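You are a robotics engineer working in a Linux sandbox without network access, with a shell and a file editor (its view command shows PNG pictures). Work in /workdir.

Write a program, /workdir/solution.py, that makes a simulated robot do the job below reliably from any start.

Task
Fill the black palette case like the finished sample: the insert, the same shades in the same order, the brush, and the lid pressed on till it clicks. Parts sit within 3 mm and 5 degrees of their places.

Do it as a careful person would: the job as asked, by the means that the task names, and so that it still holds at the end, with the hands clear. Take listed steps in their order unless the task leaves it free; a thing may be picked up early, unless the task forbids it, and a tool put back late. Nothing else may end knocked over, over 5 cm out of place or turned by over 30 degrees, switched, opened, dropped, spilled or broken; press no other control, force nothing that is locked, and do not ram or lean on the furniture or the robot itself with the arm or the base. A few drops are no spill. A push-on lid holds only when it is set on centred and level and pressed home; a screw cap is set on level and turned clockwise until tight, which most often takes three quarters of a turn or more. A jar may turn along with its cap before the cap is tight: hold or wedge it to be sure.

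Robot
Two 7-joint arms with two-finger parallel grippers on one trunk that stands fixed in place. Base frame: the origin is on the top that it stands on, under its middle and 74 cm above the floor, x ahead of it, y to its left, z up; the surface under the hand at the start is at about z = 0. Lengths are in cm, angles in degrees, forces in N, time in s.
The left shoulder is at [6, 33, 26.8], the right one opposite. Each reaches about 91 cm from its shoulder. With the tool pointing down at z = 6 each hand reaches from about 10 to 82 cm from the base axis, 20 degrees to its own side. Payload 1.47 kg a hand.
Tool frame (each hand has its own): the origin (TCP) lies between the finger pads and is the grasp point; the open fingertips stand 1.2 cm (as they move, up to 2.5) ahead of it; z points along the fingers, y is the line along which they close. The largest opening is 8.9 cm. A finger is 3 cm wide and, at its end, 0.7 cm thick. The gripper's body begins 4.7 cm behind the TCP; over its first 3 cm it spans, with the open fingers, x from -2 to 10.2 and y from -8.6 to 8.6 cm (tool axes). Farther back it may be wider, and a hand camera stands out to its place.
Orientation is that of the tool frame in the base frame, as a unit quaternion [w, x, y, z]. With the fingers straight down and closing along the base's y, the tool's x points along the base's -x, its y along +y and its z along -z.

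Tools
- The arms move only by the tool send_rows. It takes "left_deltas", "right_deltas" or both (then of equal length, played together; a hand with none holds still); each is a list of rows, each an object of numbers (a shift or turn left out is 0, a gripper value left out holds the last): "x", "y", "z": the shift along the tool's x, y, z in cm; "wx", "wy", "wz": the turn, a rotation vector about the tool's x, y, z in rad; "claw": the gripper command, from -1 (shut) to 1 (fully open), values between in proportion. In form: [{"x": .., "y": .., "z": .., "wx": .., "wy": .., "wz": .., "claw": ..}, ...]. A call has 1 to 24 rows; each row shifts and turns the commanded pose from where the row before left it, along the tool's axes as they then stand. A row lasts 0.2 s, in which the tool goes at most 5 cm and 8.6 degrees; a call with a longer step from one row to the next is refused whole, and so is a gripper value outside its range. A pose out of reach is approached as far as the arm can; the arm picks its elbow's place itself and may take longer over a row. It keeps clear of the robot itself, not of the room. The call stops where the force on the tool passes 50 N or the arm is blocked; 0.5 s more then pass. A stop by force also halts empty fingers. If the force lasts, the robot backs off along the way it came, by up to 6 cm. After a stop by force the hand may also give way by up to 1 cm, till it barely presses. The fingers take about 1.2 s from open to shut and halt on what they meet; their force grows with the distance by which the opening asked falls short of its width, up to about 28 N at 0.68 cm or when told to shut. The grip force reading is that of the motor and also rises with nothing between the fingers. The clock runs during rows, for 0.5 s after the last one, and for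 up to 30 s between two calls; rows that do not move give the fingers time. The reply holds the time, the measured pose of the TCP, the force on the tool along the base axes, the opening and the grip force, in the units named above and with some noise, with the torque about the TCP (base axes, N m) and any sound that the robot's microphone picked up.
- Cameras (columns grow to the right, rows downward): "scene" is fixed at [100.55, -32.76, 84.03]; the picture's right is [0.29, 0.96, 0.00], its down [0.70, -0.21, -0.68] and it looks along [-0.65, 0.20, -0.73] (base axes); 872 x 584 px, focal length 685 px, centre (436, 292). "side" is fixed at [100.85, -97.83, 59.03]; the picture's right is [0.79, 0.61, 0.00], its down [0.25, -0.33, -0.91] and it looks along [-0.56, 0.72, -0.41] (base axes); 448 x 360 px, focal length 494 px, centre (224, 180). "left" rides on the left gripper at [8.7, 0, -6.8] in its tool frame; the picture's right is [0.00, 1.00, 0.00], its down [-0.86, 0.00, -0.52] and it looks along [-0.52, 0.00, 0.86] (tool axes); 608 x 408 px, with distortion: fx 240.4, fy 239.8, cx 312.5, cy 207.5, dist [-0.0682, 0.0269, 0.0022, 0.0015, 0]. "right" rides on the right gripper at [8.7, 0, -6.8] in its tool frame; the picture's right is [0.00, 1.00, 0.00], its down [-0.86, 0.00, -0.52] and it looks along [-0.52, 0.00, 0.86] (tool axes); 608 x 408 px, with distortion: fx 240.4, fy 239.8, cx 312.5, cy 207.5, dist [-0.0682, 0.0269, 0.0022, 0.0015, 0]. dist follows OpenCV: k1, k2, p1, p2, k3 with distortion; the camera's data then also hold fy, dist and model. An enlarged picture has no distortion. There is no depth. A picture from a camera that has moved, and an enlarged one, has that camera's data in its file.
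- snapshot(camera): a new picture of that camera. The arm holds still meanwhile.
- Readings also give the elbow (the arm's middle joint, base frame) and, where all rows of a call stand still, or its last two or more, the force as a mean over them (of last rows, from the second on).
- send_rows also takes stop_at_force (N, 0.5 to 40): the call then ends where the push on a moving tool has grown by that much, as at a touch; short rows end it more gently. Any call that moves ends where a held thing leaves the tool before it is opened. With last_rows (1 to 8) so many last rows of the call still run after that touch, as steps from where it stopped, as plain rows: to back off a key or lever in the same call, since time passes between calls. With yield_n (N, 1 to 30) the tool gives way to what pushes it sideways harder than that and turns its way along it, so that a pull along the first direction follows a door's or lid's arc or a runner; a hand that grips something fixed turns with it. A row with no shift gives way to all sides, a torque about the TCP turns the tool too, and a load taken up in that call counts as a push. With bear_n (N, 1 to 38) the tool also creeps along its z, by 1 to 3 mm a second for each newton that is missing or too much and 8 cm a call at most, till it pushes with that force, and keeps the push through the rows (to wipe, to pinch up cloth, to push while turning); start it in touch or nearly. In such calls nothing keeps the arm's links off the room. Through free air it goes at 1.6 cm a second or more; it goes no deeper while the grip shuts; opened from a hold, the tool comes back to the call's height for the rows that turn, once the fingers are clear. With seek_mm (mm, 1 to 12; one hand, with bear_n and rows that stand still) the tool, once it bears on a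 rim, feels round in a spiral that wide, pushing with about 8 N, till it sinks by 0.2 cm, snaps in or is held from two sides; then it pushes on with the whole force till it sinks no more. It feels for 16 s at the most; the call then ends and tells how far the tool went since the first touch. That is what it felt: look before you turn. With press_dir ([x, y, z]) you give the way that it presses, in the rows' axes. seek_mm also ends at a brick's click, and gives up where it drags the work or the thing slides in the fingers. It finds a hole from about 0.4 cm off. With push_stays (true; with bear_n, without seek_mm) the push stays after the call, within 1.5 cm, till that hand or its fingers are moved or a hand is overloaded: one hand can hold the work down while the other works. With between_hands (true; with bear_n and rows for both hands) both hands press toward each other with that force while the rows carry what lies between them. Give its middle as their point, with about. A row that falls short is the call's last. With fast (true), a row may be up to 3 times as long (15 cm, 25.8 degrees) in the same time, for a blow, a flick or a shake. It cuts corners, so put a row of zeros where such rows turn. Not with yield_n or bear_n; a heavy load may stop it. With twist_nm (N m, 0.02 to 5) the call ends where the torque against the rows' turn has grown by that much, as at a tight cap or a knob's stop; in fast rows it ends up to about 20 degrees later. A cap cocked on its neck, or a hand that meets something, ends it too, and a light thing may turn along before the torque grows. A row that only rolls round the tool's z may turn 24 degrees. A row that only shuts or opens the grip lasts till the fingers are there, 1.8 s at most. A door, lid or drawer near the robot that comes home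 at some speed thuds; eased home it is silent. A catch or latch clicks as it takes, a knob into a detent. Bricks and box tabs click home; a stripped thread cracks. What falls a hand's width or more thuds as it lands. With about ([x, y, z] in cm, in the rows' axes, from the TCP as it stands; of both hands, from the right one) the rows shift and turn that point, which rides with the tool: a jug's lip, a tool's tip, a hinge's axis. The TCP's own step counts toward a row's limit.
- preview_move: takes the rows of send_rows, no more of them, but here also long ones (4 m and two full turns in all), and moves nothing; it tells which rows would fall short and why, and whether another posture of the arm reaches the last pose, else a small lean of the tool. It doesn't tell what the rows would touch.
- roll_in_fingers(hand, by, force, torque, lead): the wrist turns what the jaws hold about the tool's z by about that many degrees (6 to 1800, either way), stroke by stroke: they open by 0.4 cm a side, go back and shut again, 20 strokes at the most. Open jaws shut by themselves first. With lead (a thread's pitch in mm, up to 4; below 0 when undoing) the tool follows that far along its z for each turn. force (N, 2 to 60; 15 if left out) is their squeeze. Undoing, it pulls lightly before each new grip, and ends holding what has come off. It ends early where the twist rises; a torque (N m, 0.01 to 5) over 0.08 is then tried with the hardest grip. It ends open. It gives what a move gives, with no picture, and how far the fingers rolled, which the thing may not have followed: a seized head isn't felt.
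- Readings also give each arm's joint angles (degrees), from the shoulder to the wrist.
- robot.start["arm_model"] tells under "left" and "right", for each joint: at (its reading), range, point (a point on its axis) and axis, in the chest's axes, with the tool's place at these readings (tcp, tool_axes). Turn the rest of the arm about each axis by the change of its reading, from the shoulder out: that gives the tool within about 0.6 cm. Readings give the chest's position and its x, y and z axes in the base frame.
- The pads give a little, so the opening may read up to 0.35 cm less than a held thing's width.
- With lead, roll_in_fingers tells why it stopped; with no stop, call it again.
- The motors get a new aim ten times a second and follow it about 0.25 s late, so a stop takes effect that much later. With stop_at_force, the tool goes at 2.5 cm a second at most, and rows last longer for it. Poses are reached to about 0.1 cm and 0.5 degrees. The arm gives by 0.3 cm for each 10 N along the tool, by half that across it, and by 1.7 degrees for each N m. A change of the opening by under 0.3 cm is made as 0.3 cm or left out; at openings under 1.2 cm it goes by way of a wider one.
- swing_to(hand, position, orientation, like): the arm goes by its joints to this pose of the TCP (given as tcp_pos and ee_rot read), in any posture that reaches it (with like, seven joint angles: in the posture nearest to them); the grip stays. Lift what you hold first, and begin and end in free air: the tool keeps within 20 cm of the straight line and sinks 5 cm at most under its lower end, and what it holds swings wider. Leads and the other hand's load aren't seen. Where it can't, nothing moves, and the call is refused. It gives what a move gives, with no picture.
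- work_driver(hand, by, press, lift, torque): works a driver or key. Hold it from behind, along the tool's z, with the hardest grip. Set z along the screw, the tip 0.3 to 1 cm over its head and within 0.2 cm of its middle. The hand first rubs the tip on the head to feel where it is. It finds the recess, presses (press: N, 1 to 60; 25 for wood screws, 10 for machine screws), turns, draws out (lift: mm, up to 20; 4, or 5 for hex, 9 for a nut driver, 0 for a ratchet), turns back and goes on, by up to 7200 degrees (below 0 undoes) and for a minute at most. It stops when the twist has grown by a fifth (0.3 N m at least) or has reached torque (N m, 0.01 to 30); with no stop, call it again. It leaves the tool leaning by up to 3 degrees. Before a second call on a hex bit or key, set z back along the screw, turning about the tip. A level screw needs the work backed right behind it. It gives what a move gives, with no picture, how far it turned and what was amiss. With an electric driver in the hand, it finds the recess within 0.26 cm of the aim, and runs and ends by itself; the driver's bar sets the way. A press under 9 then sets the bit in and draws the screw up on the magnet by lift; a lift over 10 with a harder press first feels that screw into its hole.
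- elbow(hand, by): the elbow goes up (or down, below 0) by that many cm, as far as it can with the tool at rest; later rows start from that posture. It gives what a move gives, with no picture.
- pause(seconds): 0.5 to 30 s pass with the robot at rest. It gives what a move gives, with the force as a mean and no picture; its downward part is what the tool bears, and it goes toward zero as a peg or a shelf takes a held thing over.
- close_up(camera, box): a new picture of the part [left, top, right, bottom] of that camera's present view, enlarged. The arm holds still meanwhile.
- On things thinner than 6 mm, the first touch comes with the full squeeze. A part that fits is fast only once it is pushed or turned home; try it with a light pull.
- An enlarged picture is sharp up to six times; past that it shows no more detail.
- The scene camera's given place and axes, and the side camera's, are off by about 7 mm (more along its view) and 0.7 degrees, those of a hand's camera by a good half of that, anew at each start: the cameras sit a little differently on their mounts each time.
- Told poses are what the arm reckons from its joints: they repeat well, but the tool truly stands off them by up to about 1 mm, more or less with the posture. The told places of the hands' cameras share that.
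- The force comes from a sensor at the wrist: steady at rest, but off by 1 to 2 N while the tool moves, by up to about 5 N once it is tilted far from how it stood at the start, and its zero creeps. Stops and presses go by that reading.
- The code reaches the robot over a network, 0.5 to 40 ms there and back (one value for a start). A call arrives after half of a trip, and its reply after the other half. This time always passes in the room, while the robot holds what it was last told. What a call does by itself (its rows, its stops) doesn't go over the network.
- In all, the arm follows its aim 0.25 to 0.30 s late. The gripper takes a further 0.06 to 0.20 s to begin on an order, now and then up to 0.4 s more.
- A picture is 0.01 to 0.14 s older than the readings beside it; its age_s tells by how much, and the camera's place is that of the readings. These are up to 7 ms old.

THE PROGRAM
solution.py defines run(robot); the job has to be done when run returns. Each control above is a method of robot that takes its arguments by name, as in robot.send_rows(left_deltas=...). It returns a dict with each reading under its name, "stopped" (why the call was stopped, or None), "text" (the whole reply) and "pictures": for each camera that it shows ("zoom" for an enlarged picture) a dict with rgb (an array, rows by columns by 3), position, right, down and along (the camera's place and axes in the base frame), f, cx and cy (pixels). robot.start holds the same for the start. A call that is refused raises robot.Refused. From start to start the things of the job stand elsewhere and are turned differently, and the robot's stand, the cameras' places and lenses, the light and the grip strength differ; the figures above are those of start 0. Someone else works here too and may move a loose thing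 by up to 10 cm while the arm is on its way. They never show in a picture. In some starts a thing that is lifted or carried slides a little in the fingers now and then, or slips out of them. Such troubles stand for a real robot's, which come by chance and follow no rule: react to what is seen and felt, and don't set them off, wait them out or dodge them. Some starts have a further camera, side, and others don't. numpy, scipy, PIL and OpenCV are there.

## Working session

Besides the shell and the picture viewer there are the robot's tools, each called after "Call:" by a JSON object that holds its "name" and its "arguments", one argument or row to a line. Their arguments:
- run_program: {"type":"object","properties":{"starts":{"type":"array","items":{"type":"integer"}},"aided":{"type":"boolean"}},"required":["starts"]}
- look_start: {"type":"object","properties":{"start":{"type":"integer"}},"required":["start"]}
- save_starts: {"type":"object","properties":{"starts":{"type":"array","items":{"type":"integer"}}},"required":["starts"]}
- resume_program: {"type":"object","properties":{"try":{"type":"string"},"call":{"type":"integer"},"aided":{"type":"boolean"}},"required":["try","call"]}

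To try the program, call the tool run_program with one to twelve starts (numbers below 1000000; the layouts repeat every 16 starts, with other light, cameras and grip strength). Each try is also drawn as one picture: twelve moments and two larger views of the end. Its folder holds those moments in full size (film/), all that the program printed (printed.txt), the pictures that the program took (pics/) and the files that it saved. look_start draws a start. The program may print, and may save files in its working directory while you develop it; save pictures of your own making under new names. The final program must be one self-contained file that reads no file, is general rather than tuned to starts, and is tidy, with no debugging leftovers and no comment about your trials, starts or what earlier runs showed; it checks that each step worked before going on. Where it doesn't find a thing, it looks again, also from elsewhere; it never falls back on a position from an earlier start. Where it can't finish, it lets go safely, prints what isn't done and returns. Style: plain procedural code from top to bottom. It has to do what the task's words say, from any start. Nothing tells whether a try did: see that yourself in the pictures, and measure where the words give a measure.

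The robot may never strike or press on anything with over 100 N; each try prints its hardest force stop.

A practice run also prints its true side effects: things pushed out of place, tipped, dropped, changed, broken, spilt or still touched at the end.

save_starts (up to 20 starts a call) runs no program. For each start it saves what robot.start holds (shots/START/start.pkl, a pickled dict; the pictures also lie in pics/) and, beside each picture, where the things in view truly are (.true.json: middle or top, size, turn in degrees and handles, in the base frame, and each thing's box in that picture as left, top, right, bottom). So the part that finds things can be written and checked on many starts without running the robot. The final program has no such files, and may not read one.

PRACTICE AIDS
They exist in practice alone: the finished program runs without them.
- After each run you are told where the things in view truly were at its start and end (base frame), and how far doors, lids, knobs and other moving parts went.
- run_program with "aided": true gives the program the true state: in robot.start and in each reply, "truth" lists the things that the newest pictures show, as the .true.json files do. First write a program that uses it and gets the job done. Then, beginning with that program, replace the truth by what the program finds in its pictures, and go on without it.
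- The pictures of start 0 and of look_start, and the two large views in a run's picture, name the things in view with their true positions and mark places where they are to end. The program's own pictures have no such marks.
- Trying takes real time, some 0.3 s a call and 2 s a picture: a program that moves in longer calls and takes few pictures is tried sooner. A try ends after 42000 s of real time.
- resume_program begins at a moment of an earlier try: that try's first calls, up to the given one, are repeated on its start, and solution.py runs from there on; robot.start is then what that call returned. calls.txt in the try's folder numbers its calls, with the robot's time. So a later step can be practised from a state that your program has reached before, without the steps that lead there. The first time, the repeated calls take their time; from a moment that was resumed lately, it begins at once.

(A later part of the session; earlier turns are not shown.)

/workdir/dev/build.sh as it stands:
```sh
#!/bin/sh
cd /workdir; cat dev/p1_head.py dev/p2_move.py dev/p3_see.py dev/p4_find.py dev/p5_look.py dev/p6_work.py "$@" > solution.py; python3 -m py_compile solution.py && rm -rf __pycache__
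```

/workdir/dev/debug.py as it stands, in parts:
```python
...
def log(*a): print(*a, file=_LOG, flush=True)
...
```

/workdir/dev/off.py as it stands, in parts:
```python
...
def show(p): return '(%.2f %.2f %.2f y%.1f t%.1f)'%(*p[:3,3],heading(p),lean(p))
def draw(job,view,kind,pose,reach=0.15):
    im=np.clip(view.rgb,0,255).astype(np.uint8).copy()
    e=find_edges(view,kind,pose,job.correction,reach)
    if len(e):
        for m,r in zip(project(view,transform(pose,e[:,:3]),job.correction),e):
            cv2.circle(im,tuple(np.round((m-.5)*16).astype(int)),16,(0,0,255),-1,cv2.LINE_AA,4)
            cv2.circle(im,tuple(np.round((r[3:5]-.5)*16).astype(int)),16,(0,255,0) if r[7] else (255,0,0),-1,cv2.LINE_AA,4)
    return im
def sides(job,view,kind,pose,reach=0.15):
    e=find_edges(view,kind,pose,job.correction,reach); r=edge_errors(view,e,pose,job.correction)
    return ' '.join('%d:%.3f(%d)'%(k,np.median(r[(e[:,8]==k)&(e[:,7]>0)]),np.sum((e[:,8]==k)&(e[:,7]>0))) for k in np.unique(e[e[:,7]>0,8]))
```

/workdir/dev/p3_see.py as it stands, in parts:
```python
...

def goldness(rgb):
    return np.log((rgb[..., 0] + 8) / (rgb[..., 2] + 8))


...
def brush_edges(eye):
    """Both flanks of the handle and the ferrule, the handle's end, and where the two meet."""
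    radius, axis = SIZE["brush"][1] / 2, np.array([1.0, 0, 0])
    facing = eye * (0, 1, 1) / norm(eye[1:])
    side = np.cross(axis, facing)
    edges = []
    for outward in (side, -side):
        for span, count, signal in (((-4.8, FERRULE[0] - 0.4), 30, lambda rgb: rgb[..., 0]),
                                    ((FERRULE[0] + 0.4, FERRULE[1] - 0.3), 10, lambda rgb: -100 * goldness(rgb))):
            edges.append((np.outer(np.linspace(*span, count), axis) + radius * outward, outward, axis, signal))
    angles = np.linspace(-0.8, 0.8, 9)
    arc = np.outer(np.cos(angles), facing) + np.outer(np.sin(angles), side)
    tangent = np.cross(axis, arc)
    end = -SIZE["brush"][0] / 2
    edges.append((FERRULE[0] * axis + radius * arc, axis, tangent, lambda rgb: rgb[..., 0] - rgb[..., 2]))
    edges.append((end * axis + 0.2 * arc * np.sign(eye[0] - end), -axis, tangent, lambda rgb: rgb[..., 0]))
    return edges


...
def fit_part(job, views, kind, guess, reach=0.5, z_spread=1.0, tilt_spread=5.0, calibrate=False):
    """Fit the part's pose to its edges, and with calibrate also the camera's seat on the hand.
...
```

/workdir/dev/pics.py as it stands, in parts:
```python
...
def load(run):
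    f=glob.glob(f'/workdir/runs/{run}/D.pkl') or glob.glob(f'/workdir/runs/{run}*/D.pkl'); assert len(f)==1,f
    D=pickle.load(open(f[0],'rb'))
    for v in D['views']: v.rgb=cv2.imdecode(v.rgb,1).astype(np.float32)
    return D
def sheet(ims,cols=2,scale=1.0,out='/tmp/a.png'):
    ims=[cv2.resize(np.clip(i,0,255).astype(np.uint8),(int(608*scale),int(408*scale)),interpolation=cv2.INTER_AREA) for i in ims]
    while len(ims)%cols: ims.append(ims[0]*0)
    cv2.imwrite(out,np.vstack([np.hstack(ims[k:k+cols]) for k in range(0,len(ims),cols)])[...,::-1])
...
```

```bash
cd /workdir; cat dev/p4_find.py dev/p5_look.py
```

```text
# ---------------------------------------------------------------- finding parts in a top view

def top_view(job, view, z):
    """The picture laid onto the level plane at height z: colours, their places, and which were seen."""
    eye = view.told @ job.correction
    rows, columns = view.rgb.shape[:2]
    pixels = np.array([(0, 0), (columns, 0), (0, rows), (columns, rows)])
    rays = np.c_[(pixels - view.centre) / view.f, np.ones(4)] @ eye[:3, :3].T
    spots = eye[:2, 3] + rays[:, :2] * (z - eye[2, 3]) / np.minimum(rays[:, 2:], -0.5)
    cells = round(min(norm(spots - spots.mean(axis=0), axis=1).max() + 3, 45) / CELL)
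    x, y = np.meshgrid(*(middle + CELL * np.arange(-cells, cells + 1) for middle in spots.mean(axis=0)))
    points = np.dstack([x, y, np.full_like(x, z)])
    rgb = colours_at(view, points, job.correction)
    seen = np.isfinite(rgb[..., 0])
    nearest = distance_transform_edt(~seen, return_distances=False, return_indices=True)
    return np.nan_to_num(rgb[tuple(nearest)]), points, seen


def patch_reader(image):
    """A function giving, for every cell at once, the mean over a box at an offset from that cell."""
    blurred = {}

    def patch(x, y, length, width):
        size = tuple(2 * int(side / CELL / 2) + 1 for side in (length, width))
        if size not in blurred:
            blurred[size] = cv2.blur(image, size)
        return np.roll(blurred[size], (-round(y / CELL), -round(x / CELL)), axis=(0, 1))
    return patch


def round_the_sides(kind, contrast):
    """Score of a rectangle: the contrast of its sides, the weaker ones counting most."""
    length, width = SIZE[kind][:2]

    def score(patch):
        sides = []
        for s in (-1, 1):
            sides.append(contrast(lambda out, thick: patch(s * (length / 2 + out), 0, thick, width - 1)))
            for x in (-length / 4, length / 4):
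                sides.append(contrast(lambda out, thick: patch(x, s * (width / 2 + out), length / 2 - 1, thick)))
        return 0.6 * np.min(sides, axis=0) + 0.4 * np.mean(sides, axis=0)
    return score


def brush_score(patch):
    """A dark handle that ends where it should, with a golden ferrule ahead of it."""
    def stands_out(x, length):
        return patch(x, 0, length, 0.4) - np.maximum(patch(x, -0.7, length, 0.4), patch(x, 0.7, length, 0.4))
    handle = [stands_out(-2.7, 4.0), stands_out(1.1, 2.2), patch(-5.3, 0, 0.7, 0.4) - patch(-6.5, 0, 0.7, 0.4)]
    return np.minimum(np.min(handle, axis=0)[..., 0], 0.2 + 2 * stands_out(4.0, 2.8)[..., 1])


def row_score(patch):
    return np.sort([patch(x, 0, 0.3, 0.3) for x, _ in WELLS], axis=0)[:4].mean(axis=0)


def disc_scores(rgb):
    """Near 1 where a disc of a pan's size has one colour and differs from all around it."""
    patch = patch_reader(rgb)
    middle = patch(0, 0, 1.0, 1.0)
    scores = []
    for angle in np.radians(np.arange(0, 360, 30)):
        inner, outer = (patch(r * np.cos(angle), r * np.sin(angle), 0.4, 0.4) for r in (0.85, 1.6))
        scores.append(np.minimum(norm(outer - inner, axis=2), 45) - 0.7 * np.minimum(norm(inner - middle, axis=2), 80))
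    return np.sort(scores, axis=0)[1:9].mean(axis=0) / 45


def best_turn(image, score, angles):
    """For every cell, the best score over these headings, and that heading."""
    size = image.shape[1::-1]
    best, best_angle = np.full(image.shape[:2], -np.inf), np.zeros(image.shape[:2])
    for angle in angles:
        turn = cv2.getRotationMatrix2D(((size[0] - 1) / 2, (size[1] - 1) / 2), float(angle), 1.0)
        turned = cv2.warpAffine(image, turn, size, borderMode=cv2.BORDER_REPLICATE)
        scores = cv2.warpAffine(score(patch_reader(turned)), turn, size, flags=cv2.WARP_INVERSE_MAP | cv2.INTER_LINEAR)
        best_angle[scores > best] = angle
        best = np.maximum(best, scores)
    return best, best_angle


def candidates(job, view, kind, z):
    """Scores and rough poses of what looks like this kind of part at height z, the likeliest first."""
    rgb, points, seen = top_view(job, view, z)
    half_turn = range(0, 180, 2)
    if kind == "pan":
        scores, angles, floor = disc_scores(rgb), np.zeros(seen.shape), 0.45
    elif kind == "sample":
        (scores, angles), floor = best_turn(disc_scores(rgb), row_score, half_turn), 0.3
    elif kind == "case":
        step = round_the_sides(kind, lambda strip: strip(0.6, 0.6) - strip(-0.9, 1.4))
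        (scores, angles), floor = best_turn(np.log(np.maximum(woodness(rgb), 10)), step, half_turn), 0.3
    elif kind == "insert":
        step = round_the_sides(kind, lambda strip: strip(-0.25, 0.3) - strip(0.35, 0.3))
        (scores, angles), floor = best_turn(np.log(rgb[..., 2] + 8), step, half_turn), 0.08
    elif kind == "lid":
        lines = cv2.dilate(cv2.morphologyEx(goldness(rgb), cv2.MORPH_TOPHAT, np.ones((5, 5))), np.ones((3, 3)))
        ridge = round_the_sides(kind, lambda strip: strip(0, 0.3) - (strip(-0.8, 0.3) + strip(0.7, 0.3)) / 2)
        (scores, angles), floor = best_turn(np.minimum(8 * lines, 1) * seen, ridge, half_turn), 0.12
    else:
        dark_and_gold = np.dstack([-np.log(rgb[..., 0] + 8), goldness(rgb)])
        (scores, angles), floor = best_turn(dark_and_gold, brush_score, range(0, 360, 3)), 0.25
    scores[~seen] = 0
    found = []
    while scores.max() > floor and len(found) < (16 if kind == "pan" else 3):
        cell = np.unravel_index(scores.argmax(), scores.shape)
        found.append((scores[cell], frame(*points[cell], angles[cell])))
        scores[norm(points - points[cell], axis=2) < 2] = 0
    return found


def facing_its_wells(job, view, pose):
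    """The insert's pose or its half turn, whichever has the wells' dark rims where they are seen."""
    angles = np.radians(np.arange(0, 360, 10))
    ring = np.column_stack([np.cos(angles), np.sin(angles), 0 * angles])
    rings = np.array([[(x, y, 0) + r * ring for x, y in WELLS] for r in (0.9, 1.2, 1.28, 1.36, 1.55)])

    def rim_contrast(option):
        light = colours_at(view, transform(option, rings), job.correction).mean(axis=-1)
        return np.nansum(np.clip(np.minimum(light[0], light[4]) - light[1:4].min(axis=0), -15, 15))
    return max((pose, pose @ frame(yaw=180)), key=rim_contrast)


def shade_gap(a, b):
    """Difference of two colours, in which brightness counts for less than hue."""
    return np.hypot(norm(hue(a) - hue(b)), 0.2 * np.log(np.mean(a + 8) / np.mean(b + 8)))


def match_shades(wanted, offered):
    """Which offered colour is each wanted one? The sample's lid dims them all alike and adds a haze."""
    orders = np.array(list(permutations(range(len(offered)), len(wanted))))
    x = np.array(offered)[orders].reshape(len(orders), -1)
    x -= x.mean(axis=1, keepdims=True)
    y = np.ravel(wanted) - np.mean(wanted)
    gain = np.clip(x @ y / (x * x).sum(axis=1), 0.4, 1.3)
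    misfit = norm((y - gain[:, None] * x).reshape(len(orders), -1, 3), axis=2)
    best = norm(misfit, axis=1).argmin()
    return orders[best], misfit[best].max()


# ---------------------------------------------------------------- looking for things

def new_thing(name, kind, pose=None, colour=None):
    return SimpleNamespace(name=name, kind=kind, pose=pose, colour=colour, base=None, seat=None, done=False)


def has_its_shade(job, thing, view, pose):
    """Is the colour at this pose near the pan's shade, and nearer to it than to other shades or an empty well?"""
    if thing.kind != "pan" or thing is job.held:
        return True
    colour = powder_colour(view, pose, job.correction)
    rivals = [other for other in job.things if other.colour is not None]
    return min(rivals, key=lambda rival: shade_gap(rival.colour, colour)) is thing and shade_gap(thing.colour, colour) < 0.4


def sightings(job, view, thing, levels):
    """Scores and rough poses of what may be the thing in this picture, the likeliest first."""
    found = []
    for score, pose in sorted((hit for z in levels for hit in candidates(job, view, thing.kind, z)), key=lambda hit: -hit[0]):
        if all(apart(pose, other) > 1 for _, other in found) and has_its_shade(job, thing, view, pose):
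            found.append((score, pose))
    return found


def recognise(job, view, thing, guess, levels):
    """The thing's exact pose in a close picture, at the guess or else anywhere in it; None if it is not there."""
    def starts():
        yield guess
        yield from (pose for _, pose in sightings(job, view, thing, levels)[:3])

    for start in starts():
        pose, quality = fit_part(job, [view], thing.kind, start, 0.55, 1.0, 0.5 if thing.kind == "case" else 5.0)
        if quality > GOOD_FIT and abs(pose[2, 3] - start[2, 3]) < 1.6 and has_its_shade(job, thing, view, pose):
            if thing.kind == "insert":
                return facing_its_wells(job, view, pose)
            return pose if thing.kind == "brush" else turned_like(pose, guess)
    return None


def levels_for(job, thing):
    return job.rim + np.array(LEVELS[thing.kind])


def close_look(job, thing, guess):
    """Look at the guess from just above it, from either end, and note the thing's pose if it is there."""
    ahead = easier_way(levelled(guess) if thing.kind != "pan" else frame(*guess[:3, 3], heading(job.case.pose)))
    for way in (ahead, ahead @ frame(yaw=180)):
        goal = hand_for_eye(job, transform(way, (7.8, 0, 13.5)), heading(way))
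        goal = at_height(goal, max(goal[2, 3], safe_height(job, goal, goal)))
        if reachable(job, goal) and travel(job, goal):
            view = look_at(job, corners(thing.kind, guess, 1.3))
            pose = recognise(job, view, thing, guess, levels_for(job, thing))
            if pose is not None:
                thing.pose = pose
                if thing.kind == "pan" or (thing is job.insert and thing.colour is None):
                    thing.colour = powder_colour(view, pose @ frame(y=WELLS[0][1] * (thing is job.insert)), job.correction)
                return True
    return False


def wide_views(job, spot=None):
    """Pictures from high up: first of the spot, then all along the bench, from ever other places."""
    case = easier_way(levelled(job.case.pose))
    stations = [] if spot is None else [(spot, 28, 0), (spot, 34, 180)]
    stations += [(transform(case, (x, y, 0)), 36, turn)
                 for y, turn in ((0, 180), (-10, 0), (10, 0)) for x in (-24, -8, 8, 24)]
    for place, height, turn in stations:
        goal = hand_for_eye(job, (*place[:2], job.rim + height), heading(case) + turn, 14)
        if reachable(job, goal) and travel(job, goal):
            yield take_picture(job, VIEW_PAST_FINGERS)


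def locate(job, thing):
    """Measure the thing from close by: where it was last, or else wherever wider looks show it."""
    set_opening(job, min(SIZE[thing.kind][1] + 3, FULL_OPENING))
    if thing.pose is not None and close_look(job, thing, thing.pose):
        return
    for view in wide_views(job, None if thing.pose is None else thing.pose[:3, 3]):
        for _, pose in sightings(job, view, thing, levels_for(job, thing))[:2]:
            if close_look(job, thing, pose if thing.pose is None or thing.kind == "brush" else turned_like(pose, thing.pose)):
                return
    raise GiveUp(f"the {thing.name} is nowhere to be seen")


# ---------------------------------------------------------------- getting ready

def calibrate_camera(job, guess):
    """Fit the case and the camera's seat on the hand to views from all round. True if the case is there."""
    stations = [((7, 0, 16), 0, 0), ((7, 5, 16), 0, 0), ((7, -5, 16), 0, 0), ((2, 0, 22), 0, 20),
                ((-7, 0, 16), 180, 0), ((-7, 5, 16), 180, 0), ((-7, -5, 16), 180, 0), ((-2, 0, 22), 180, 20),
                ((0, 2, 20), 90, 20), ((0, -2, 20), -90, 20)]
    goals = [hand_for_eye(job, transform(guess, eye), heading(guess) + yaw, tilt) for eye, yaw, tilt in stations]
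    views = []
    for goal in sorted(goals, key=lambda goal: -wrist_turn(goal)[0]):
        if abs(wrist_turn(goal)[0]) < 140 and reachable(job, goal) and travel(job, goal):
            views.append(look_at(job, corners("case", guess, 1.8)))
    if len(views) < 5:
        return False
    pose, quality = fit_part(job, views, "case", guess, 1.2, 2.0, 0.3, calibrate=True)
    if quality < 0.8:
        job.correction = np.eye(4)
        return False
    job.case.pose, job.rim = levelled(pose), pose[2, 3]
    return True


def find_case(job):
    for shift, yaw in (((0, 0), 45), ((-12, 12), 90), ((10, -12), 0), ((0, 0), -45)):
        if swing(job, hand_for_eye(job, WORK_AREA + (*shift, 42), yaw, 20)):
            view = take_picture(job, WHOLE_VIEW)
            for _, guess in candidates(job, view, "case", job.rim)[:2]:
                pose, quality = fit_part(job, [view], "case", guess, 0.8, 0.5, 0.5)
                if quality > GOOD_FIT and calibrate_camera(job, levelled(pose)):
                    return
    raise GiveUp("the case is nowhere to be seen")


def touch_down(job, spot):
    """Set the shut fingers down on this level spot. True if they met it at about its height."""
    goal = easier_way(levelled(spot)) @ frame(z=tip_reach(0)) @ DOWN
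    if not travel(job, frame(z=1.8) @ goal):
        return False
    set_opening(job, 0)
    return not lower(job, frame(z=-0.6) @ goal, 3) and tip_height(job) < spot[2, 3] + 0.9


def rise(job, by=3.0):
    if not move(job, frame(z=by) @ job.aim, 0.6):
        raise GiveUp("the hand cannot rise")


def feel_height(job):
    """Touch the case's floor, and make the camera's heights agree with the fingertips'."""
    locate(job, job.case)
    floor = job.case.pose @ frame(z=-CASE_DEPTH)
    if not touch_down(job, floor):
        raise GiveUp("the case's floor is not where it was seen")
    offset = tip_height(job) - floor[2, 3]
    job.correction = inv(job.mount) @ frame(z=-offset) @ job.mount @ job.correction
    job.case.pose = frame(z=offset) @ job.case.pose
    job.rim = job.case.pose[2, 3]
    rise(job)
    set_opening(job, FULL_OPENING)


def sample_in(job, view):
    """The pose of the sample's insert in this picture, or None."""
    for _, row in candidates(job, view, "sample", job.rim + SAMPLE_HEIGHT + 0.4)[:2]:
        guesses = [row @ frame(yaw=yaw, roll=roll) @ frame(y=-WELLS[0][1])
                   for yaw in (0, 180) for roll in (SAMPLE_TILT, -SAMPLE_TILT)]
        pose, quality = max((fit_part(job, [view], "insert", guess, 0.5, 0.5, 2.0) for guess in guesses), key=lambda fit: fit[1])
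        if quality > GOOD_FIT:
            return facing_its_wells(job, view, pose)
    return None


def read_sample(job, rough):
    """Look at the sample from several sides. Returns each look's five shades, and which way its brush points."""
    looks, gold = [], 0.0
    for turn, back in ((-40, 8), (0, 13), (40, 8)):
        way = frame(*rough[:3, 3], np.degrees(np.arctan2(rough[1, 2], rough[0, 2])) + turn)
        goal = hand_for_eye(job, transform(way, (back, 0, 22)), heading(way), 10)
        if not (reachable(job, goal) and travel(job, goal)):
            continue
        view = look_at(job, corners("case", rough, 1.5))
        pose, quality = fit_part(job, [view], "insert", rough, 0.6, 1.0, 3.0)
        if quality > GOOD_FIT:
            job.sample = pose
            looks.append([powder_colour(view, pose @ frame(x, y), job.correction) for x, y in WELLS])
            ends = np.array([[(side * x, SLOT_Y, 0) for x in np.linspace(2.8, 5.4, 20)] for side in (1, -1)])
            ahead, behind = np.nan_to_num(goldness(colours_at(view, transform(pose, ends), job.correction))).mean(axis=1)
            gold += ahead - behind
    return looks, 0 if gold > 0 else 180


def note_things(job, view, best):
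    """Note where this picture shows the insert, the brush, the lid and any pans not met before."""
    for thing in (job.insert, job.brush, job.lid):
        for score, pose in candidates(job, view, thing.kind, levels_for(job, thing)[0])[:1]:
            if score > best.get(thing.name, 0):
                best[thing.name], thing.pose = score, pose
    for score, pose in candidates(job, view, "pan", job.rim + LEVELS["pan"][0]):
        if score > 0.78 and not any(covers(thing, pose[:3, 3], 0.5) for thing in job.things if thing.pose is not None):
            job.things.append(new_thing("spare pan", "pan", pose, powder_colour(view, pose, job.correction)))


def survey(job):
    """Find the sample and the parts. Returns the pans in the sample's order, and its brush's heading."""
    views, best, looks, brush_turn, noted = [], {}, [], 0, 0
    for view in wide_views(job):
        views.append(view)
        if len(views) < 4:
            continue
        for seen in sorted(views[noted:], key=lambda seen: apart(seen.told, job.case.pose)):
            rough = None if looks else sample_in(job, seen)
            if rough is not None:
                looks, brush_turn = read_sample(job, rough)
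        if not looks:
            continue
        job.screens[:] = [(job.sample @ frame(z=0.3), (8.7, 3.4))]
        for seen in views[noted:]:
            note_things(job, seen, best)
        noted = len(views)
        pans = [thing for thing in job.things if thing.kind == "pan"][:12]
        if len(pans) >= len(WELLS):
            order, misfit = min((match_shades(look, [pan.colour for pan in pans]) for look in looks), key=lambda match: match[1])
            if misfit < 35:
                return [pans[i] for i in order], brush_turn
    raise GiveUp("the sample's shades are not all among the pans" if looks else "the sample is nowhere to be seen")


def plan(job):
    """The parts in the order of the work, each with its seat in the case or in the insert."""
    pans, brush_turn = survey(job)
    job.case.pose = turned_like(job.case.pose, job.sample)
    job.insert.base, job.insert.seat = job.case, frame(z=SIZE["insert"][3] - CASE_DEPTH)
    for number, (pan, well) in enumerate(zip(pans, WELLS), 1):
        pan.name, pan.base, pan.seat = f"shade {number}", job.insert, frame(*well, SIZE["pan"][3] - WELL_DEPTH)
    job.brush.base, job.brush.seat = job.insert, frame(0, SLOT_Y, SIZE["brush"][3] - SLOT_DEPTH, brush_turn)
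    job.lid.base, job.lid.seat = job.case, frame(z=SIZE["lid"][3])
    return [job.insert, *pans, job.brush, job.lid]
```

```bash
cd /workdir; cat dev/p6_work.py; cat dev/debug.py; cat dev/sum.sh; cat dev/refit.py; cat dev/off.py; cat dev/pics.py
```

```text
# ---------------------------------------------------------------- handling parts

def seat_of(part):
    return levelled(part.base.pose) @ part.seat


def squared(kind, pose, like):
    """The pose without the turn that the part's shape leaves open: a pan's heading, the brush's roll."""
    if kind == "pan":
        return pose @ frame(yaw=heading(like) - heading(pose))
    if kind == "brush":
        return frame(*pose[:3, 3], heading(pose), -np.degrees(np.arcsin(pose[2, 0])))
    return turned_like(pose, like) if kind == "lid" else pose


def choose_grip(job, part, failed):
    """A tool pose and an opening with room for the fingers, in reach and unlike the grips that failed."""
    _, width, above, _ = SIZE[part.kind]
    pose = squared(part.kind, part.pose, job.aim)
    pose = pose if lean(pose) > 2.5 else levelled(pose)
    turns = range(0, 360, 30 if part.kind == "pan" else 180)
    shifts = {"pan": [0], "brush": [0, -1, 1, -2.5]}.get(part.kind, [0, -1.5, 1.5, -3, 3, -4.5, 4.5])
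    options = []
    for turn, shift, room in product(turns, shifts, (0.7, 0.35)):
        grip = pose @ frame(x=shift, z=above - GRIP_DEPTH[part.kind] + tip_reach(width), yaw=turn) @ DOWN
        fingers = transform(grip, finger_points(width + 2 * room))
        crowding = np.clip(skyline(job, fingers, 0.3, part) - fingers[:, 2], 0, None).max()
        again = sum(gap(grip, old)[0] < 1.2 and gap(grip, old)[1] < 40 for old in failed)
        cost = 20 * crowding + 3 * again + 0.3 * abs(shift) - room + abs(wrap(heading(grip) - heading(job.aim))) / 100
        if abs(wrist_turn(grip)[0]) < 155:
            options.append((cost, grip, width + 2 * room))
    for _, grip, span in sorted(options, key=lambda option: option[0]):
        if reachable(job, grip):
            return grip, span, inv(grip) @ pose
    raise GiveUp(f"the {part.name} is out of reach")


def holds(job, part):
    return -0.35 < opening(job) - SIZE[part.kind][1] < 0.25


def let_go(job, room):
    """Open by this much a side and rise. The fingertips keep their height, as a part may cling to them at first."""
    width = SIZE[job.held.kind][1]
    for wider in width + room * np.array([0.5, 1.0, 1.5, 2.0]):
        sink = max(0.0, tip_reach(opening(job)) - tip_reach(wider)) if width > 4 else 0.0
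        set_opening(job, wider, sink)
    job.held = None
    rise(job)


def pick_up(job, part, failed):
    grip, span, in_hand = choose_grip(job, part, failed)
    set_opening(job, span)
    if not travel(job, grip @ frame(z=-2.5)):
        failed.append(grip)
        return False
    send(job, grip @ frame(z=-1.0), 0.5, stop_at_force=4) and lower(job, grip, 3)
    short = to_vector(inv(tool_pose(job.reply)) @ grip)[2]
    if short > GRIP_DEPTH[part.kind] - 0.25:
        failed.append(grip)
        rise(job)
        return False
    set_opening(job, SIZE[part.kind][1] - 0.8)
    job.held, job.in_hand, job.source = part, frame(z=short) @ in_hand, tool_pose(job.reply)
    if not holds(job, part):
        failed.append(grip)
        set_opening(job, span)
        job.held = None
        rise(job)
        return False
    rise(job, 1.5)
    return True


def put_back(job):
    """Set what is held down where it was taken from."""
    if job.held is not None:
        if travel(job, job.source @ frame(z=-1.5)):
            lower(job, job.source, 3)
        job.held.pose = tool_pose(job.reply) @ job.in_hand
        let_go(job, 0.7)


def still_held(job, part):
    """Check the grip. A part that has slipped out is noted as lying about here."""
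    if not holds(job, part):
        part.pose = at_height(levelled(tool_pose(job.reply) @ job.in_hand), levels_for(job, part).min())
        job.held = None
    return job.held is not None


def measure_load(job, part):
    """See how the part sits in the fingers now. True if the picture shows it."""
    guess = tool_pose(job.reply) @ job.in_hand
    view = look_at(job, corners(part.kind, guess, 1.0))
    pose = recognise(job, view, part, guess, [guess[2, 3]])
    if pose is None or gap(pose, guess)[0] > 3:
        return False
    job.in_hand = inv(view.tool) @ squared(part.kind, pose, guess)
    return True


def check_base(job, part):
    """Look past the load at the case or the insert. True if it is still in its place."""
    base = part.base
    view = look_at(job, corners(base.kind, base.pose, 0.9))
    length, width, above, below = SIZE[part.kind]
    view.screens = [(view.tool @ job.in_hand @ frame(z=z), (length / 2 + 0.2, width / 2 + 0.2)) for z in (above, -below)]
    pose, quality = fit_part(job, [view], base.kind, base.pose, 0.3, 0.05 if base is job.case else 0.3, 0.3)
    if quality < GOOD_FIT or apart(pose, base.pose) > 0.25:
        return False
    if base is job.insert:
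        base.pose = pose
    return True


def press(job, done):
    """Push with growing force, giving way sideways, until done says so; then ease off."""
    reached = False
    for force in (8, 14, 20, 26, 32, 38, 38):
        x, y, _ = 0.012 * job.aim[:3, :3].T @ job.reply["right_wrist_force"]
        job.reply = job.robot.send_rows(right_deltas=[{"x": float(x), "y": float(y)}] + [{"z": 0}] * 7, bear_n=force)
        reached = done()
        if reached or job.reply["stopped"]:
            break
    job.reply = job.robot.send_rows(right_deltas=[{"z": 0}] * 8, bear_n=1)
    job.aim = tool_pose(job.reply)
    return reached


def hand_at_seat(job, part):
    """The tool pose that puts the held part on its seat."""
    seat = seat_of(part)
    if part.kind in ("pan", "lid"):
        seat = turned_like(seat, easier_way(seat) @ DOWN @ job.in_hand)
    if part.kind == "pan":
        return easier_way(seat) @ DOWN @ frame(*-job.in_hand[:3, 3])
    return seat @ inv(job.in_hand)


def set_in(job, part):
    """Carry the held part to its seat and let go of it there. False if it has to go back."""
    for _ in range(3):
        # A wide part hides the case, so both are looked at with the part beside it.
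        wide = part.base is job.case
        aside = -8.5 * np.sign(transform(inv(job.case.pose), job.sample[:3, 3])[1]) if wide else part.seat[1, 3]
        lookout = frame(*transform(part.base.pose, (0, aside, 0)), heading(hand_at_seat(job, part)))
        lookout = lookout @ frame(x=-3.0 * wide) @ DOWN
        arrived = travel(job, at_height(lookout, safe_height(job, lookout, lookout)))
        if not still_held(job, part):
            return True
        if not (arrived and measure_load(job, part) and check_base(job, part)):
            return not still_held(job, part)
        goal = hand_at_seat(job, part)
        if not travel(job, frame(z=1.7) @ goal):
            return not still_held(job, part)
        # The insert fits tightly, so it is only started here and pushed home with the fingertips.
        short, force = (0.35, 5) if part is job.insert else (-0.05, 3)
        lower(job, frame(z=short) @ goal, force)
        if not still_held(job, part):
            rise(job)
            return True
        if tool_pose(job.reply)[2, 3] - goal[2, 3] < 0.8:
            part.pose = seat_of(part)
            let_go(job, 1.1)
            return True
        rise(job, 2.0)
    return False


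def in_place(part):
    off = inv(seat_of(part)) @ part.pose
    x, y, z = np.abs(off[:3, 3])
    skew = abs(wrap(heading(off)))
    if part.kind == "pan":
        return np.hypot(x, y) < 0.27 and -0.45 < off[2, 3] < 0.13 and lean(off) < 3.5
    if part.kind == "brush":
        return x < 0.35 and y < 0.22 and skew < 2
    return np.hypot(x, y) < 0.35 and z < 0.9 and (skew if part.kind == "insert" else min(skew, 180 - skew)) < 2


def push_insert_home(job):
    """Press the insert down until the fingertips feel its top at the height it has on the case's floor."""
    seat = seat_of(job.insert)
    for x in (0, -4.6, 4.6, 0):
        touched = touch_down(job, seat @ frame(x, -0.5))
        if touched:
            press(job, lambda: tip_height(job) < seat[2, 3] + 0.02)
        home = touched and x == 0 and tip_height(job) < seat[2, 3] + 0.1
        rise(job)
        if home:
            job.insert.pose = seat
            return True
    return False


def click_lid_shut(job):
    """Press on the lid until it is heard to click and is felt to be down."""
    top = seat_of(job.lid) @ frame(z=SIZE["lid"][2])
    for x in (0, -4, 4):
        clicked = touch_down(job, top @ frame(x)) and press(job, lambda: any(sound in str(job.reply.get("heard")) for sound in ("click", "snap")))
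        down = tip_height(job) < top[2, 3] + 0.25
        rise(job)
        if clicked and down:
            return True
    return False


def fit_in(job, part):
    """Bring the part into its seat, looking after each try whether it is there."""
    failed = []
    locate(job, part.base)
    for _ in range(TRIES):
        locate(job, part)
        if in_place(part) and {"insert": push_insert_home, "lid": click_lid_shut}.get(part.kind, bool)(job):
            part.done = True
            return
        if pick_up(job, part, failed) and not set_in(job, part):
            put_back(job)
            locate(job, part.base)
    raise GiveUp(f"the {part.name} will not go into its place")


def withdraw(job):
    try:
        put_back(job)
    except GiveUp as trouble:
        print("Trouble:", trouble)
    move(job, at_height(job.aim, max(job.aim[2, 3], 22.0)))


def run(robot):
    lens, hand = robot.start["pictures"]["right"], tool_pose(robot.start)
    job = SimpleNamespace(robot=robot, reply=robot.start, aim=hand, held=None, in_hand=None, source=None,
                          lens=lens, mount=inv(hand) @ camera_pose(lens), correction=np.eye(4), screens=[],
                          rim=WORK_AREA[2], sample=None)
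    job.things = [new_thing(kind, kind) for kind in ("case", "insert", "brush", "lid")]
    job.case, job.insert, job.brush, job.lid = job.things
    parts = [job.insert, new_thing("shades", "pan"), job.brush, job.lid]
    try:
        park_left_arm(job)
        find_case(job)
        feel_height(job)
        parts = plan(job)
        for part in parts[:-1]:
            fit_in(job, part)
        fit_in(job, job.lid)
        print("Done: the case is filled like the sample and its lid has clicked shut.")
    except (GiveUp, robot.Refused) as trouble:
        print(f"Stopped: {trouble}. Not done: {', '.join(part.name for part in parts if not part.done)}.")
    withdraw(job)


# ---- debug wrappers (development only)
import pickle as _pk, time as _tm
_LOG = open('log.txt', 'w'); _VIEWS = []; _FITS = []
np.set_printoptions(suppress=True, linewidth=200, precision=2)
def log(*a): print(*a, file=_LOG, flush=True)
def show(p): return 'None' if p is None else '(%.2f %.2f %.2f y%.1f t%.1f)' % (*p[:3, 3], heading(p), lean(p))
_take = take_picture
def take_picture(job, box):
    v = _take(job, box); v.n = len(_VIEWS); _VIEWS.append(v); return v
_fit = fit_part
def fit_part(job, views, kind, guess, *a, **k):
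    p, q = _fit(job, views, kind, guess, *a, **k)
    _FITS.append(([v.n for v in views], kind, guess, p, q, job.correction, [list(v.screens) for v in views], a, k))
    log('    fit#%d' % (len(_FITS) - 1), kind, [v.n for v in views], 'from', show(guess), '->', show(p), 'q%.2f' % q)
    return p, q
_send = send
def send(job, goal, step=4.0, **o):
    ok = _send(job, goal, step, **o); r = job.reply
    e = to_vector(inv(tool_pose(r)) @ goal)
    extra = [l for l in r['text'].splitlines() if any(w in l.lower() for w in ('sound', 'click', 'thud', 'heard'))]
    log('  t%.0f send' % r['time_s'], show(goal), o or '', 'err', e[:3], np.degrees(e[3:]), 'F', r['right_wrist_force'], 'w', opening(job), r['stopped'] or '', *extra)
    return ok
_open = set_opening
def set_opening(job, width, sink=0.0):
    _open(job, width, sink); log('  open %.2f ->' % width, opening(job), job.reply['right_grip_force'], 'F', job.reply['right_wrist_force'], show(tool_pose(job.reply)))
def _trace(name, tell=lambda r, *a: ''):
    f = globals()[name]
    def g(job, *a, **k):
        label = ' '.join(x.name if hasattr(x, 'name') else '' for x in a)
        log('>', name, label)
        r = f(job, *a, **k)
        log('<', name, label, r if isinstance(r, (bool, np.bool_)) else '', tell(r, job, *a), 't%.0f' % job.reply['time_s'])
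        return r
    globals()[name] = g
_trace('locate', lambda r, job, t: show(t.pose) + (' off seat ' + show(inv(seat_of(t)) @ t.pose) if t.base is not None and apart(seat_of(t), t.pose) < 3 else ''))
_trace('pick_up', lambda r, job, *a: show(job.in_hand))
_trace('measure_load', lambda r, job, *a: show(job.in_hand))
_trace('check_base', lambda r, job, p: show(p.base.pose))
_trace('feel_height', lambda r, job: (job.rim, to_vector(job.correction) * [1, 1, 1, 57, 57, 57]))
_trace('plan', lambda r, job: (show(job.sample), [(t.name, show(t.pose), t.colour) for t in job.things]))
_trace('let_go')
_trace('touch_down', lambda r, job, s: 'felt %.2f' % (tip_height(job) - s[2, 3]))
for _n in ('set_in', 'put_back', 'fit_in', 'push_insert_home', 'click_lid_shut'): _trace(_n)
_press = press
def press(job, done):
    def d():
        r = done(); log('   press', show(tool_pose(job.reply)), job.reply['right_wrist_force'], opening(job), job.reply.get('heard'), [l for l in job.reply['text'].splitlines() if 'heard' in l], job.reply['stopped'], r); return r
    r = _press(job, d); log('   eased', show(tool_pose(job.reply)), job.reply['right_wrist_force']); return r
_match = match_shades
def match_shades(w, o):
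    r = _match(w, o); log('   match', np.round(w).tolist(), r); return r
_shade = has_its_shade
def has_its_shade(job, thing, view, pose):
    r = _shade(job, thing, view, pose)
    if thing.kind == 'pan':
        c = powder_colour(view, pose, job.correction); log('    shade', c.round(), thing.colour.round(), '%.2f' % shade_gap(c, thing.colour), r)
    return r
_cand = candidates
def candidates(job, view, kind, z):
    r = _cand(job, view, kind, z); log('    cand', kind, view.n, '%.1f' % z, *['%.2f(%.1f %.1f %.0f)' % (s, *p[:2, 3], heading(p)) for s, p in r[:9]]); return r
_reach = reachable
def reachable(job, goal):
    r = _reach(job, goal)
    if not r: log('    unreachable', show(goal))
    return r
_run = run
def run(robot):
    try: _run(robot)
    finally:
        for v in _VIEWS: v.rgb = cv2.imencode('.png', v.rgb.astype(np.uint8))[1]
        _pk.dump(dict(views=_VIEWS, fits=_FITS), open('D.pkl', 'wb'))
        log('cpu', _tm.process_time())
#!/bin/sh
# short account of a run's log
grep -E '^< (locate|measure_load|check_base|pick_up|set_in|put_back|push|click)|felt|press|^> fit_in|thud|heard|unreach|left the tool' /workdir/runs/$1/log.txt | cut -c1-${2:-150}
# refit all logged fits of one kind:  refit.py kind run...
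exec(open('/workdir/dev/off.py').read())
kind=sys.argv[1]
for run in sys.argv[2:]:
    D=load(run); done=set()
    for i,(ns,k,guess,p,q,corr,screens,a,kw) in enumerate(D['fits']):
        if k!=kind or len(ns)>1: continue
        v=D['views'][ns[0]]; v.screens=screens[0]; job=SimpleNamespace(correction=corr)
        p2,q2=fit_part(job,[v],k,guess,*a,**kw)
        print(run,i,ns,'from',show(guess),'was',show(p),'%.2f'%q,'now',show(p2),'%.2f'%q2, powder_colour(v,p2,corr).round() if k=='pan' else '')
import sys,pickle,glob,time
sys.path.insert(0,'/workdir/dev')
from pics import load,sheet
exec(''.join(open(f'/workdir/dev/{n}.py').read() for n in ('p1_head','p2_move','p3_see','p4_find')))
LAST=[]
np.set_printoptions(suppress=True,linewidth=200,precision=2)
def show(p): return '(%.2f %.2f %.2f y%.1f t%.1f)'%(*p[:3,3],heading(p),lean(p))
def draw(job,view,kind,pose,reach=0.15):
    im=np.clip(view.rgb,0,255).astype(np.uint8).copy()
    e=find_edges(view,kind,pose,job.correction,reach)
    if len(e):
        for m,r in zip(project(view,transform(pose,e[:,:3]),job.correction),e):
            cv2.circle(im,tuple(np.round((m-.5)*16).astype(int)),16,(0,0,255),-1,cv2.LINE_AA,4)
            cv2.circle(im,tuple(np.round((r[3:5]-.5)*16).astype(int)),16,(0,255,0) if r[7] else (255,0,0),-1,cv2.LINE_AA,4)
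    return im
def sides(job,view,kind,pose,reach=0.15):
    e=find_edges(view,kind,pose,job.correction,reach); r=edge_errors(view,e,pose,job.correction)
    return ' '.join('%d:%.3f(%d)'%(k,np.median(r[(e[:,8]==k)&(e[:,7]>0)]),np.sum((e[:,8]==k)&(e[:,7]>0))) for k in np.unique(e[e[:,7]>0,8]))
import sys,pickle,glob,cv2,numpy as np
def load(run):
    f=glob.glob(f'/workdir/runs/{run}/D.pkl') or glob.glob(f'/workdir/runs/{run}*/D.pkl'); assert len(f)==1,f
    D=pickle.load(open(f[0],'rb'))
    for v in D['views']: v.rgb=cv2.imdecode(v.rgb,1).astype(np.float32)
    return D
def sheet(ims,cols=2,scale=1.0,out='/tmp/a.png'):
    ims=[cv2.resize(np.clip(i,0,255).astype(np.uint8),(int(608*scale),int(408*scale)),interpolation=cv2.INTER_AREA) for i in ims]
    while len(ims)%cols: ims.append(ims[0]*0)
    cv2.imwrite(out,np.vstack([np.hstack(ims[k:k+cols]) for k in range(0,len(ims),cols)])[...,::-1])
if __name__=='__main__':
    D=load(sys.argv[1]); ims=[]
    for n in sys.argv[2].split(','):
        im=D['views'][int(n)].rgb.astype(np.uint8); cv2.putText(im,n,(5,25),0,0.8,(255,0,0),2); ims.append(im)
    sheet(ims,int(sys.argv[3]) if len(sys.argv)>3 else 2,float(sys.argv[4]) if len(sys.argv)>4 else 1)
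```

```bash
cd /workdir; python3 dev/pics.py 020_start0 49,50,51,52 2 1.3; grep -n -A40 'fit_in brush' runs/020_start0/log.txt | grep -v send | head -60; ls runs | tail
```

```text
431:> fit_in brush
432-> locate insert
433-  open 8.07 -> 8.08 0.1 F [0.0, 0.2, 0.4] (33.19 -12.78 9.50 y135.7 t0.0)
435-    fit#41 insert [48] from (37.76 -16.07 2.44 y135.4 t0.4) -> (37.74 -16.08 2.53 y135.3 t0.6) q1.00
436-< locate insert  (37.74 -16.08 2.53 y135.3 t0.6) off seat (-0.03 0.01 0.12 y-0.1 t0.6) t458
437-> locate brush
438-  open 3.65 -> 3.64 0.1 F [-0.1, 0.3, 0.4] (37.32 -15.59 9.51 y-44.2 t0.0)
442-    fit#42 brush [49] from (30.51 6.49 2.10 y135.0 t0.0) -> (30.72 6.45 1.97 y135.3 t0.7) q0.69
443-< locate brush  (30.72 6.45 1.97 y135.3 t0.7) t468
444-> pick_up brush 
445-  open 2.05 -> 2.04 0.1 F [0.1, -0.1, 0.3] (30.75 6.00 9.14 y135.3 t0.2)
452-  open -0.15 -> 0.68 27.1 F [0.0, -0.1, 0.5] (30.74 6.46 4.17 y135.3 t0.5)
454-< pick_up brush  True (0.00 0.00 2.20 y-0.0 t0.0) t480
455-> set_in brush
458-> measure_load brush
459-    fit#43 brush [50] from (38.89 -14.93 3.89 y135.5 t0.4) -> (38.79 -14.97 3.92 y135.5 t0.3) q1.00
460-< measure_load brush True (0.02 -0.10 2.17 y0.0 t0.2) t484
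461-> check_base brush
462-    fit#44 insert [51] from (37.74 -16.08 2.53 y135.3 t0.6) -> (37.79 -16.05 2.51 y135.4 t0.6) q1.00
463-< check_base brush True (37.79 -16.05 2.51 y135.4 t0.6) t485
471-> let_go 
014_start1
015_start1
016_start1
017_start1
018_start0
018_start1
019_start0
019_start1
020_start0
020_start1
```

View /tmp/a.png

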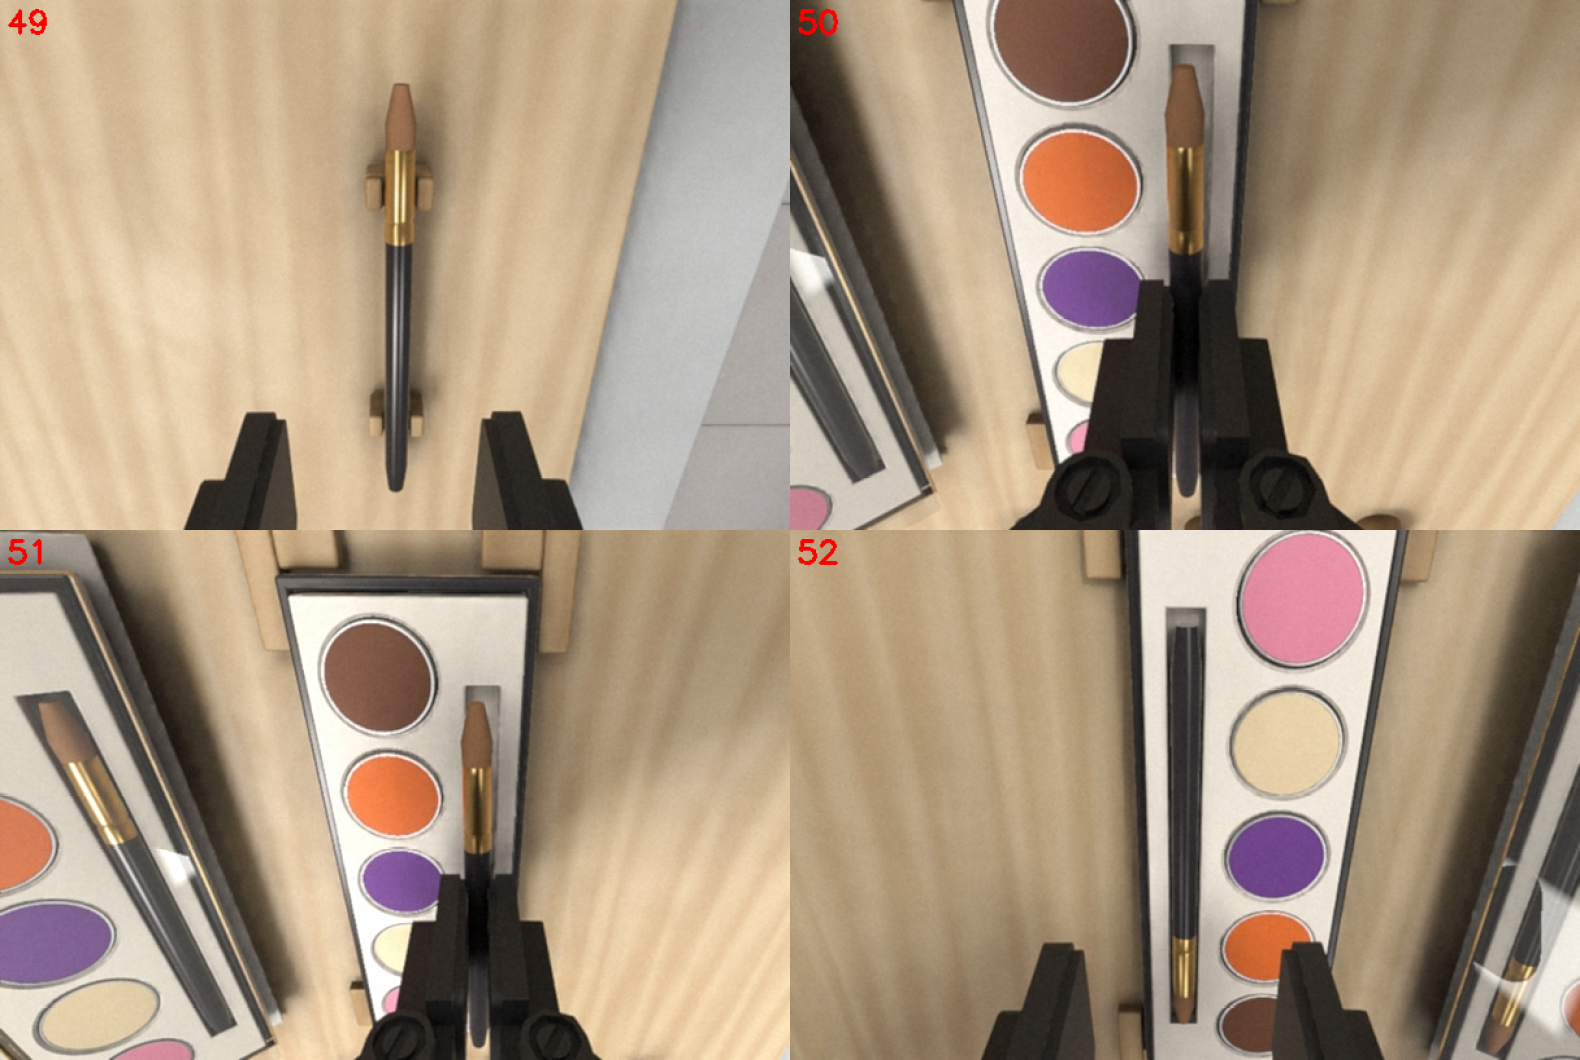

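```bash
cd /workdir; cp -r dev dev_bak_020; python3 - <<'EOF'
import re
def sub(f, a, b):
    s=open(f).read(); assert s.count(a)==1,(f,a,s.count(a)); open(f,'w').write(s.replace(a,b))
sub('dev/p3_see.py','''def goldness(rgb):''','''def lightness(rgb):
    return 40 * np.log(rgb[..., 0] + 8)


def goldness(rgb):''')
sub('dev/p3_see.py','''FERRULE[0] - 0.4), 30, lambda rgb: rgb[..., 0]),''','''FERRULE[0] - 0.4), 30, lightness),''')
sub('dev/p3_see.py','''-axis, tangent, lambda rgb: rgb[..., 0]))''','''-axis, tangent, lightness))''')
EOF
cat > /tmp/b.py <<'EOF'
exec(open('/workdir/dev/off.py').read())
ims=[]
for run in ['019_start0','020_start0','020_start1']:
    D=load(run); n=0
    for i,(ns,k,guess,p,q,corr,screens,a,kw) in enumerate(D['fits']):
        if k!='brush': continue
        n+=1
        if n>4: break
        v=D['views'][ns[0]]; v.screens=screens[0]; job=SimpleNamespace(correction=corr)
        p2,q2=fit_part(job,[v],k,guess,0.55,1.0,5.0)
        p3,q3=fit_part(job,[v],k,guess,0.55,0.2,1.0)
        print(run,ns,'from',show(guess),'was',show(p),'%.2f'%q,'now',show(p2),'%.2f'%q2,'tight',show(p3),'%.2f'%q3,sides(job,v,k,p3))
        if n<4 and run[:3]=='020': ims.append(draw(job,v,k,p3))
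sheet(ims,3,1.0)
EOF
python3 /tmp/b.py
```

```text
020_start0 [49] from (30.51 6.49 2.10 y135.0 t0.0) was (30.72 6.45 1.97 y135.3 t0.7) 0.69 now (30.85 6.33 1.63 y135.3 t2.2) 0.58 tight (30.70 6.47 2.03 y135.3 t0.2) 0.69 0:-0.015(30) 1:0.067(10) 2:0.014(30) 3:-0.029(10) 4:-0.001(9) 5:-0.000(9)
020_start0 [50] from (38.89 -14.93 3.89 y135.5 t0.4) was (38.79 -14.97 3.92 y135.5 t0.3) 1.00 now (38.80 -14.96 3.92 y135.7 t0.3) 1.00 tight (38.81 -14.98 3.90 y135.7 t0.3) 1.00 0:-0.037(2) 1:0.002(10) 2:0.002(2) 3:-0.002(10) 4:0.000(9)
020_start0 [52] from (38.90 -14.92 2.33 y135.4 t0.0) was (39.10 -15.22 3.24 y135.3 t6.0) 0.95 now (39.07 -15.19 3.13 y135.3 t4.6) 0.92 tight (38.68 -14.77 2.26 y135.5 t0.4) 0.94 0:0.007(30) 1:0.003(10) 2:-0.055(29) 3:-0.005(10) 4:0.018(9) 5:-0.004(9)
020_start0 [53] from (39.10 -15.22 3.24 y135.3 t6.0) was (39.45 -15.69 4.58 y135.4 t17.5) 0.61 now (39.40 -15.64 4.43 y135.4 t16.4) 0.64 tight (39.12 -15.23 3.29 y135.2 t6.1) 0.74 0:0.005(30) 1:-0.006(10) 2:-0.117(30) 3:-0.112(10) 4:0.000(9) 5:-0.002(9)
020_start1 [49] from (33.97 3.33 2.05 y135.0 t0.0) was (34.39 2.95 1.88 y135.0 t1.0) 0.64 now (34.50 2.83 1.59 y134.9 t2.3) 0.59 tight (34.34 2.99 1.99 y134.9 t0.3) 0.64 0:-0.011(30) 1:0.071(10) 2:0.020(30) 3:-0.045(10) 4:-0.002(9) 5:0.000(9)
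020_start1 [50] from (42.44 -18.50 3.85 y135.2 t0.3) was (42.40 -18.24 4.18 y135.2 t0.7) 0.87 now (42.59 -18.31 3.93 y136.2 t0.9) 0.95 tight (42.63 -18.36 3.87 y136.1 t0.3) 0.94 0:-0.056(2) 1:0.006(10) 2:0.001(17) 3:-0.017(10) 4:-0.003(9)
020_start1 [52] from (42.50 -18.34 2.27 y135.0 t0.0) was (42.64 -18.59 2.74 y134.9 t2.4) 0.97 now (42.62 -18.56 2.65 y134.8 t1.1) 0.95 tight (42.60 -18.54 2.55 y134.8 t0.2) 0.98 0:0.019(30) 1:0.118(10) 2:-0.004(30) 3:0.011(10) 4:-0.009(9) 5:0.002(9)
```

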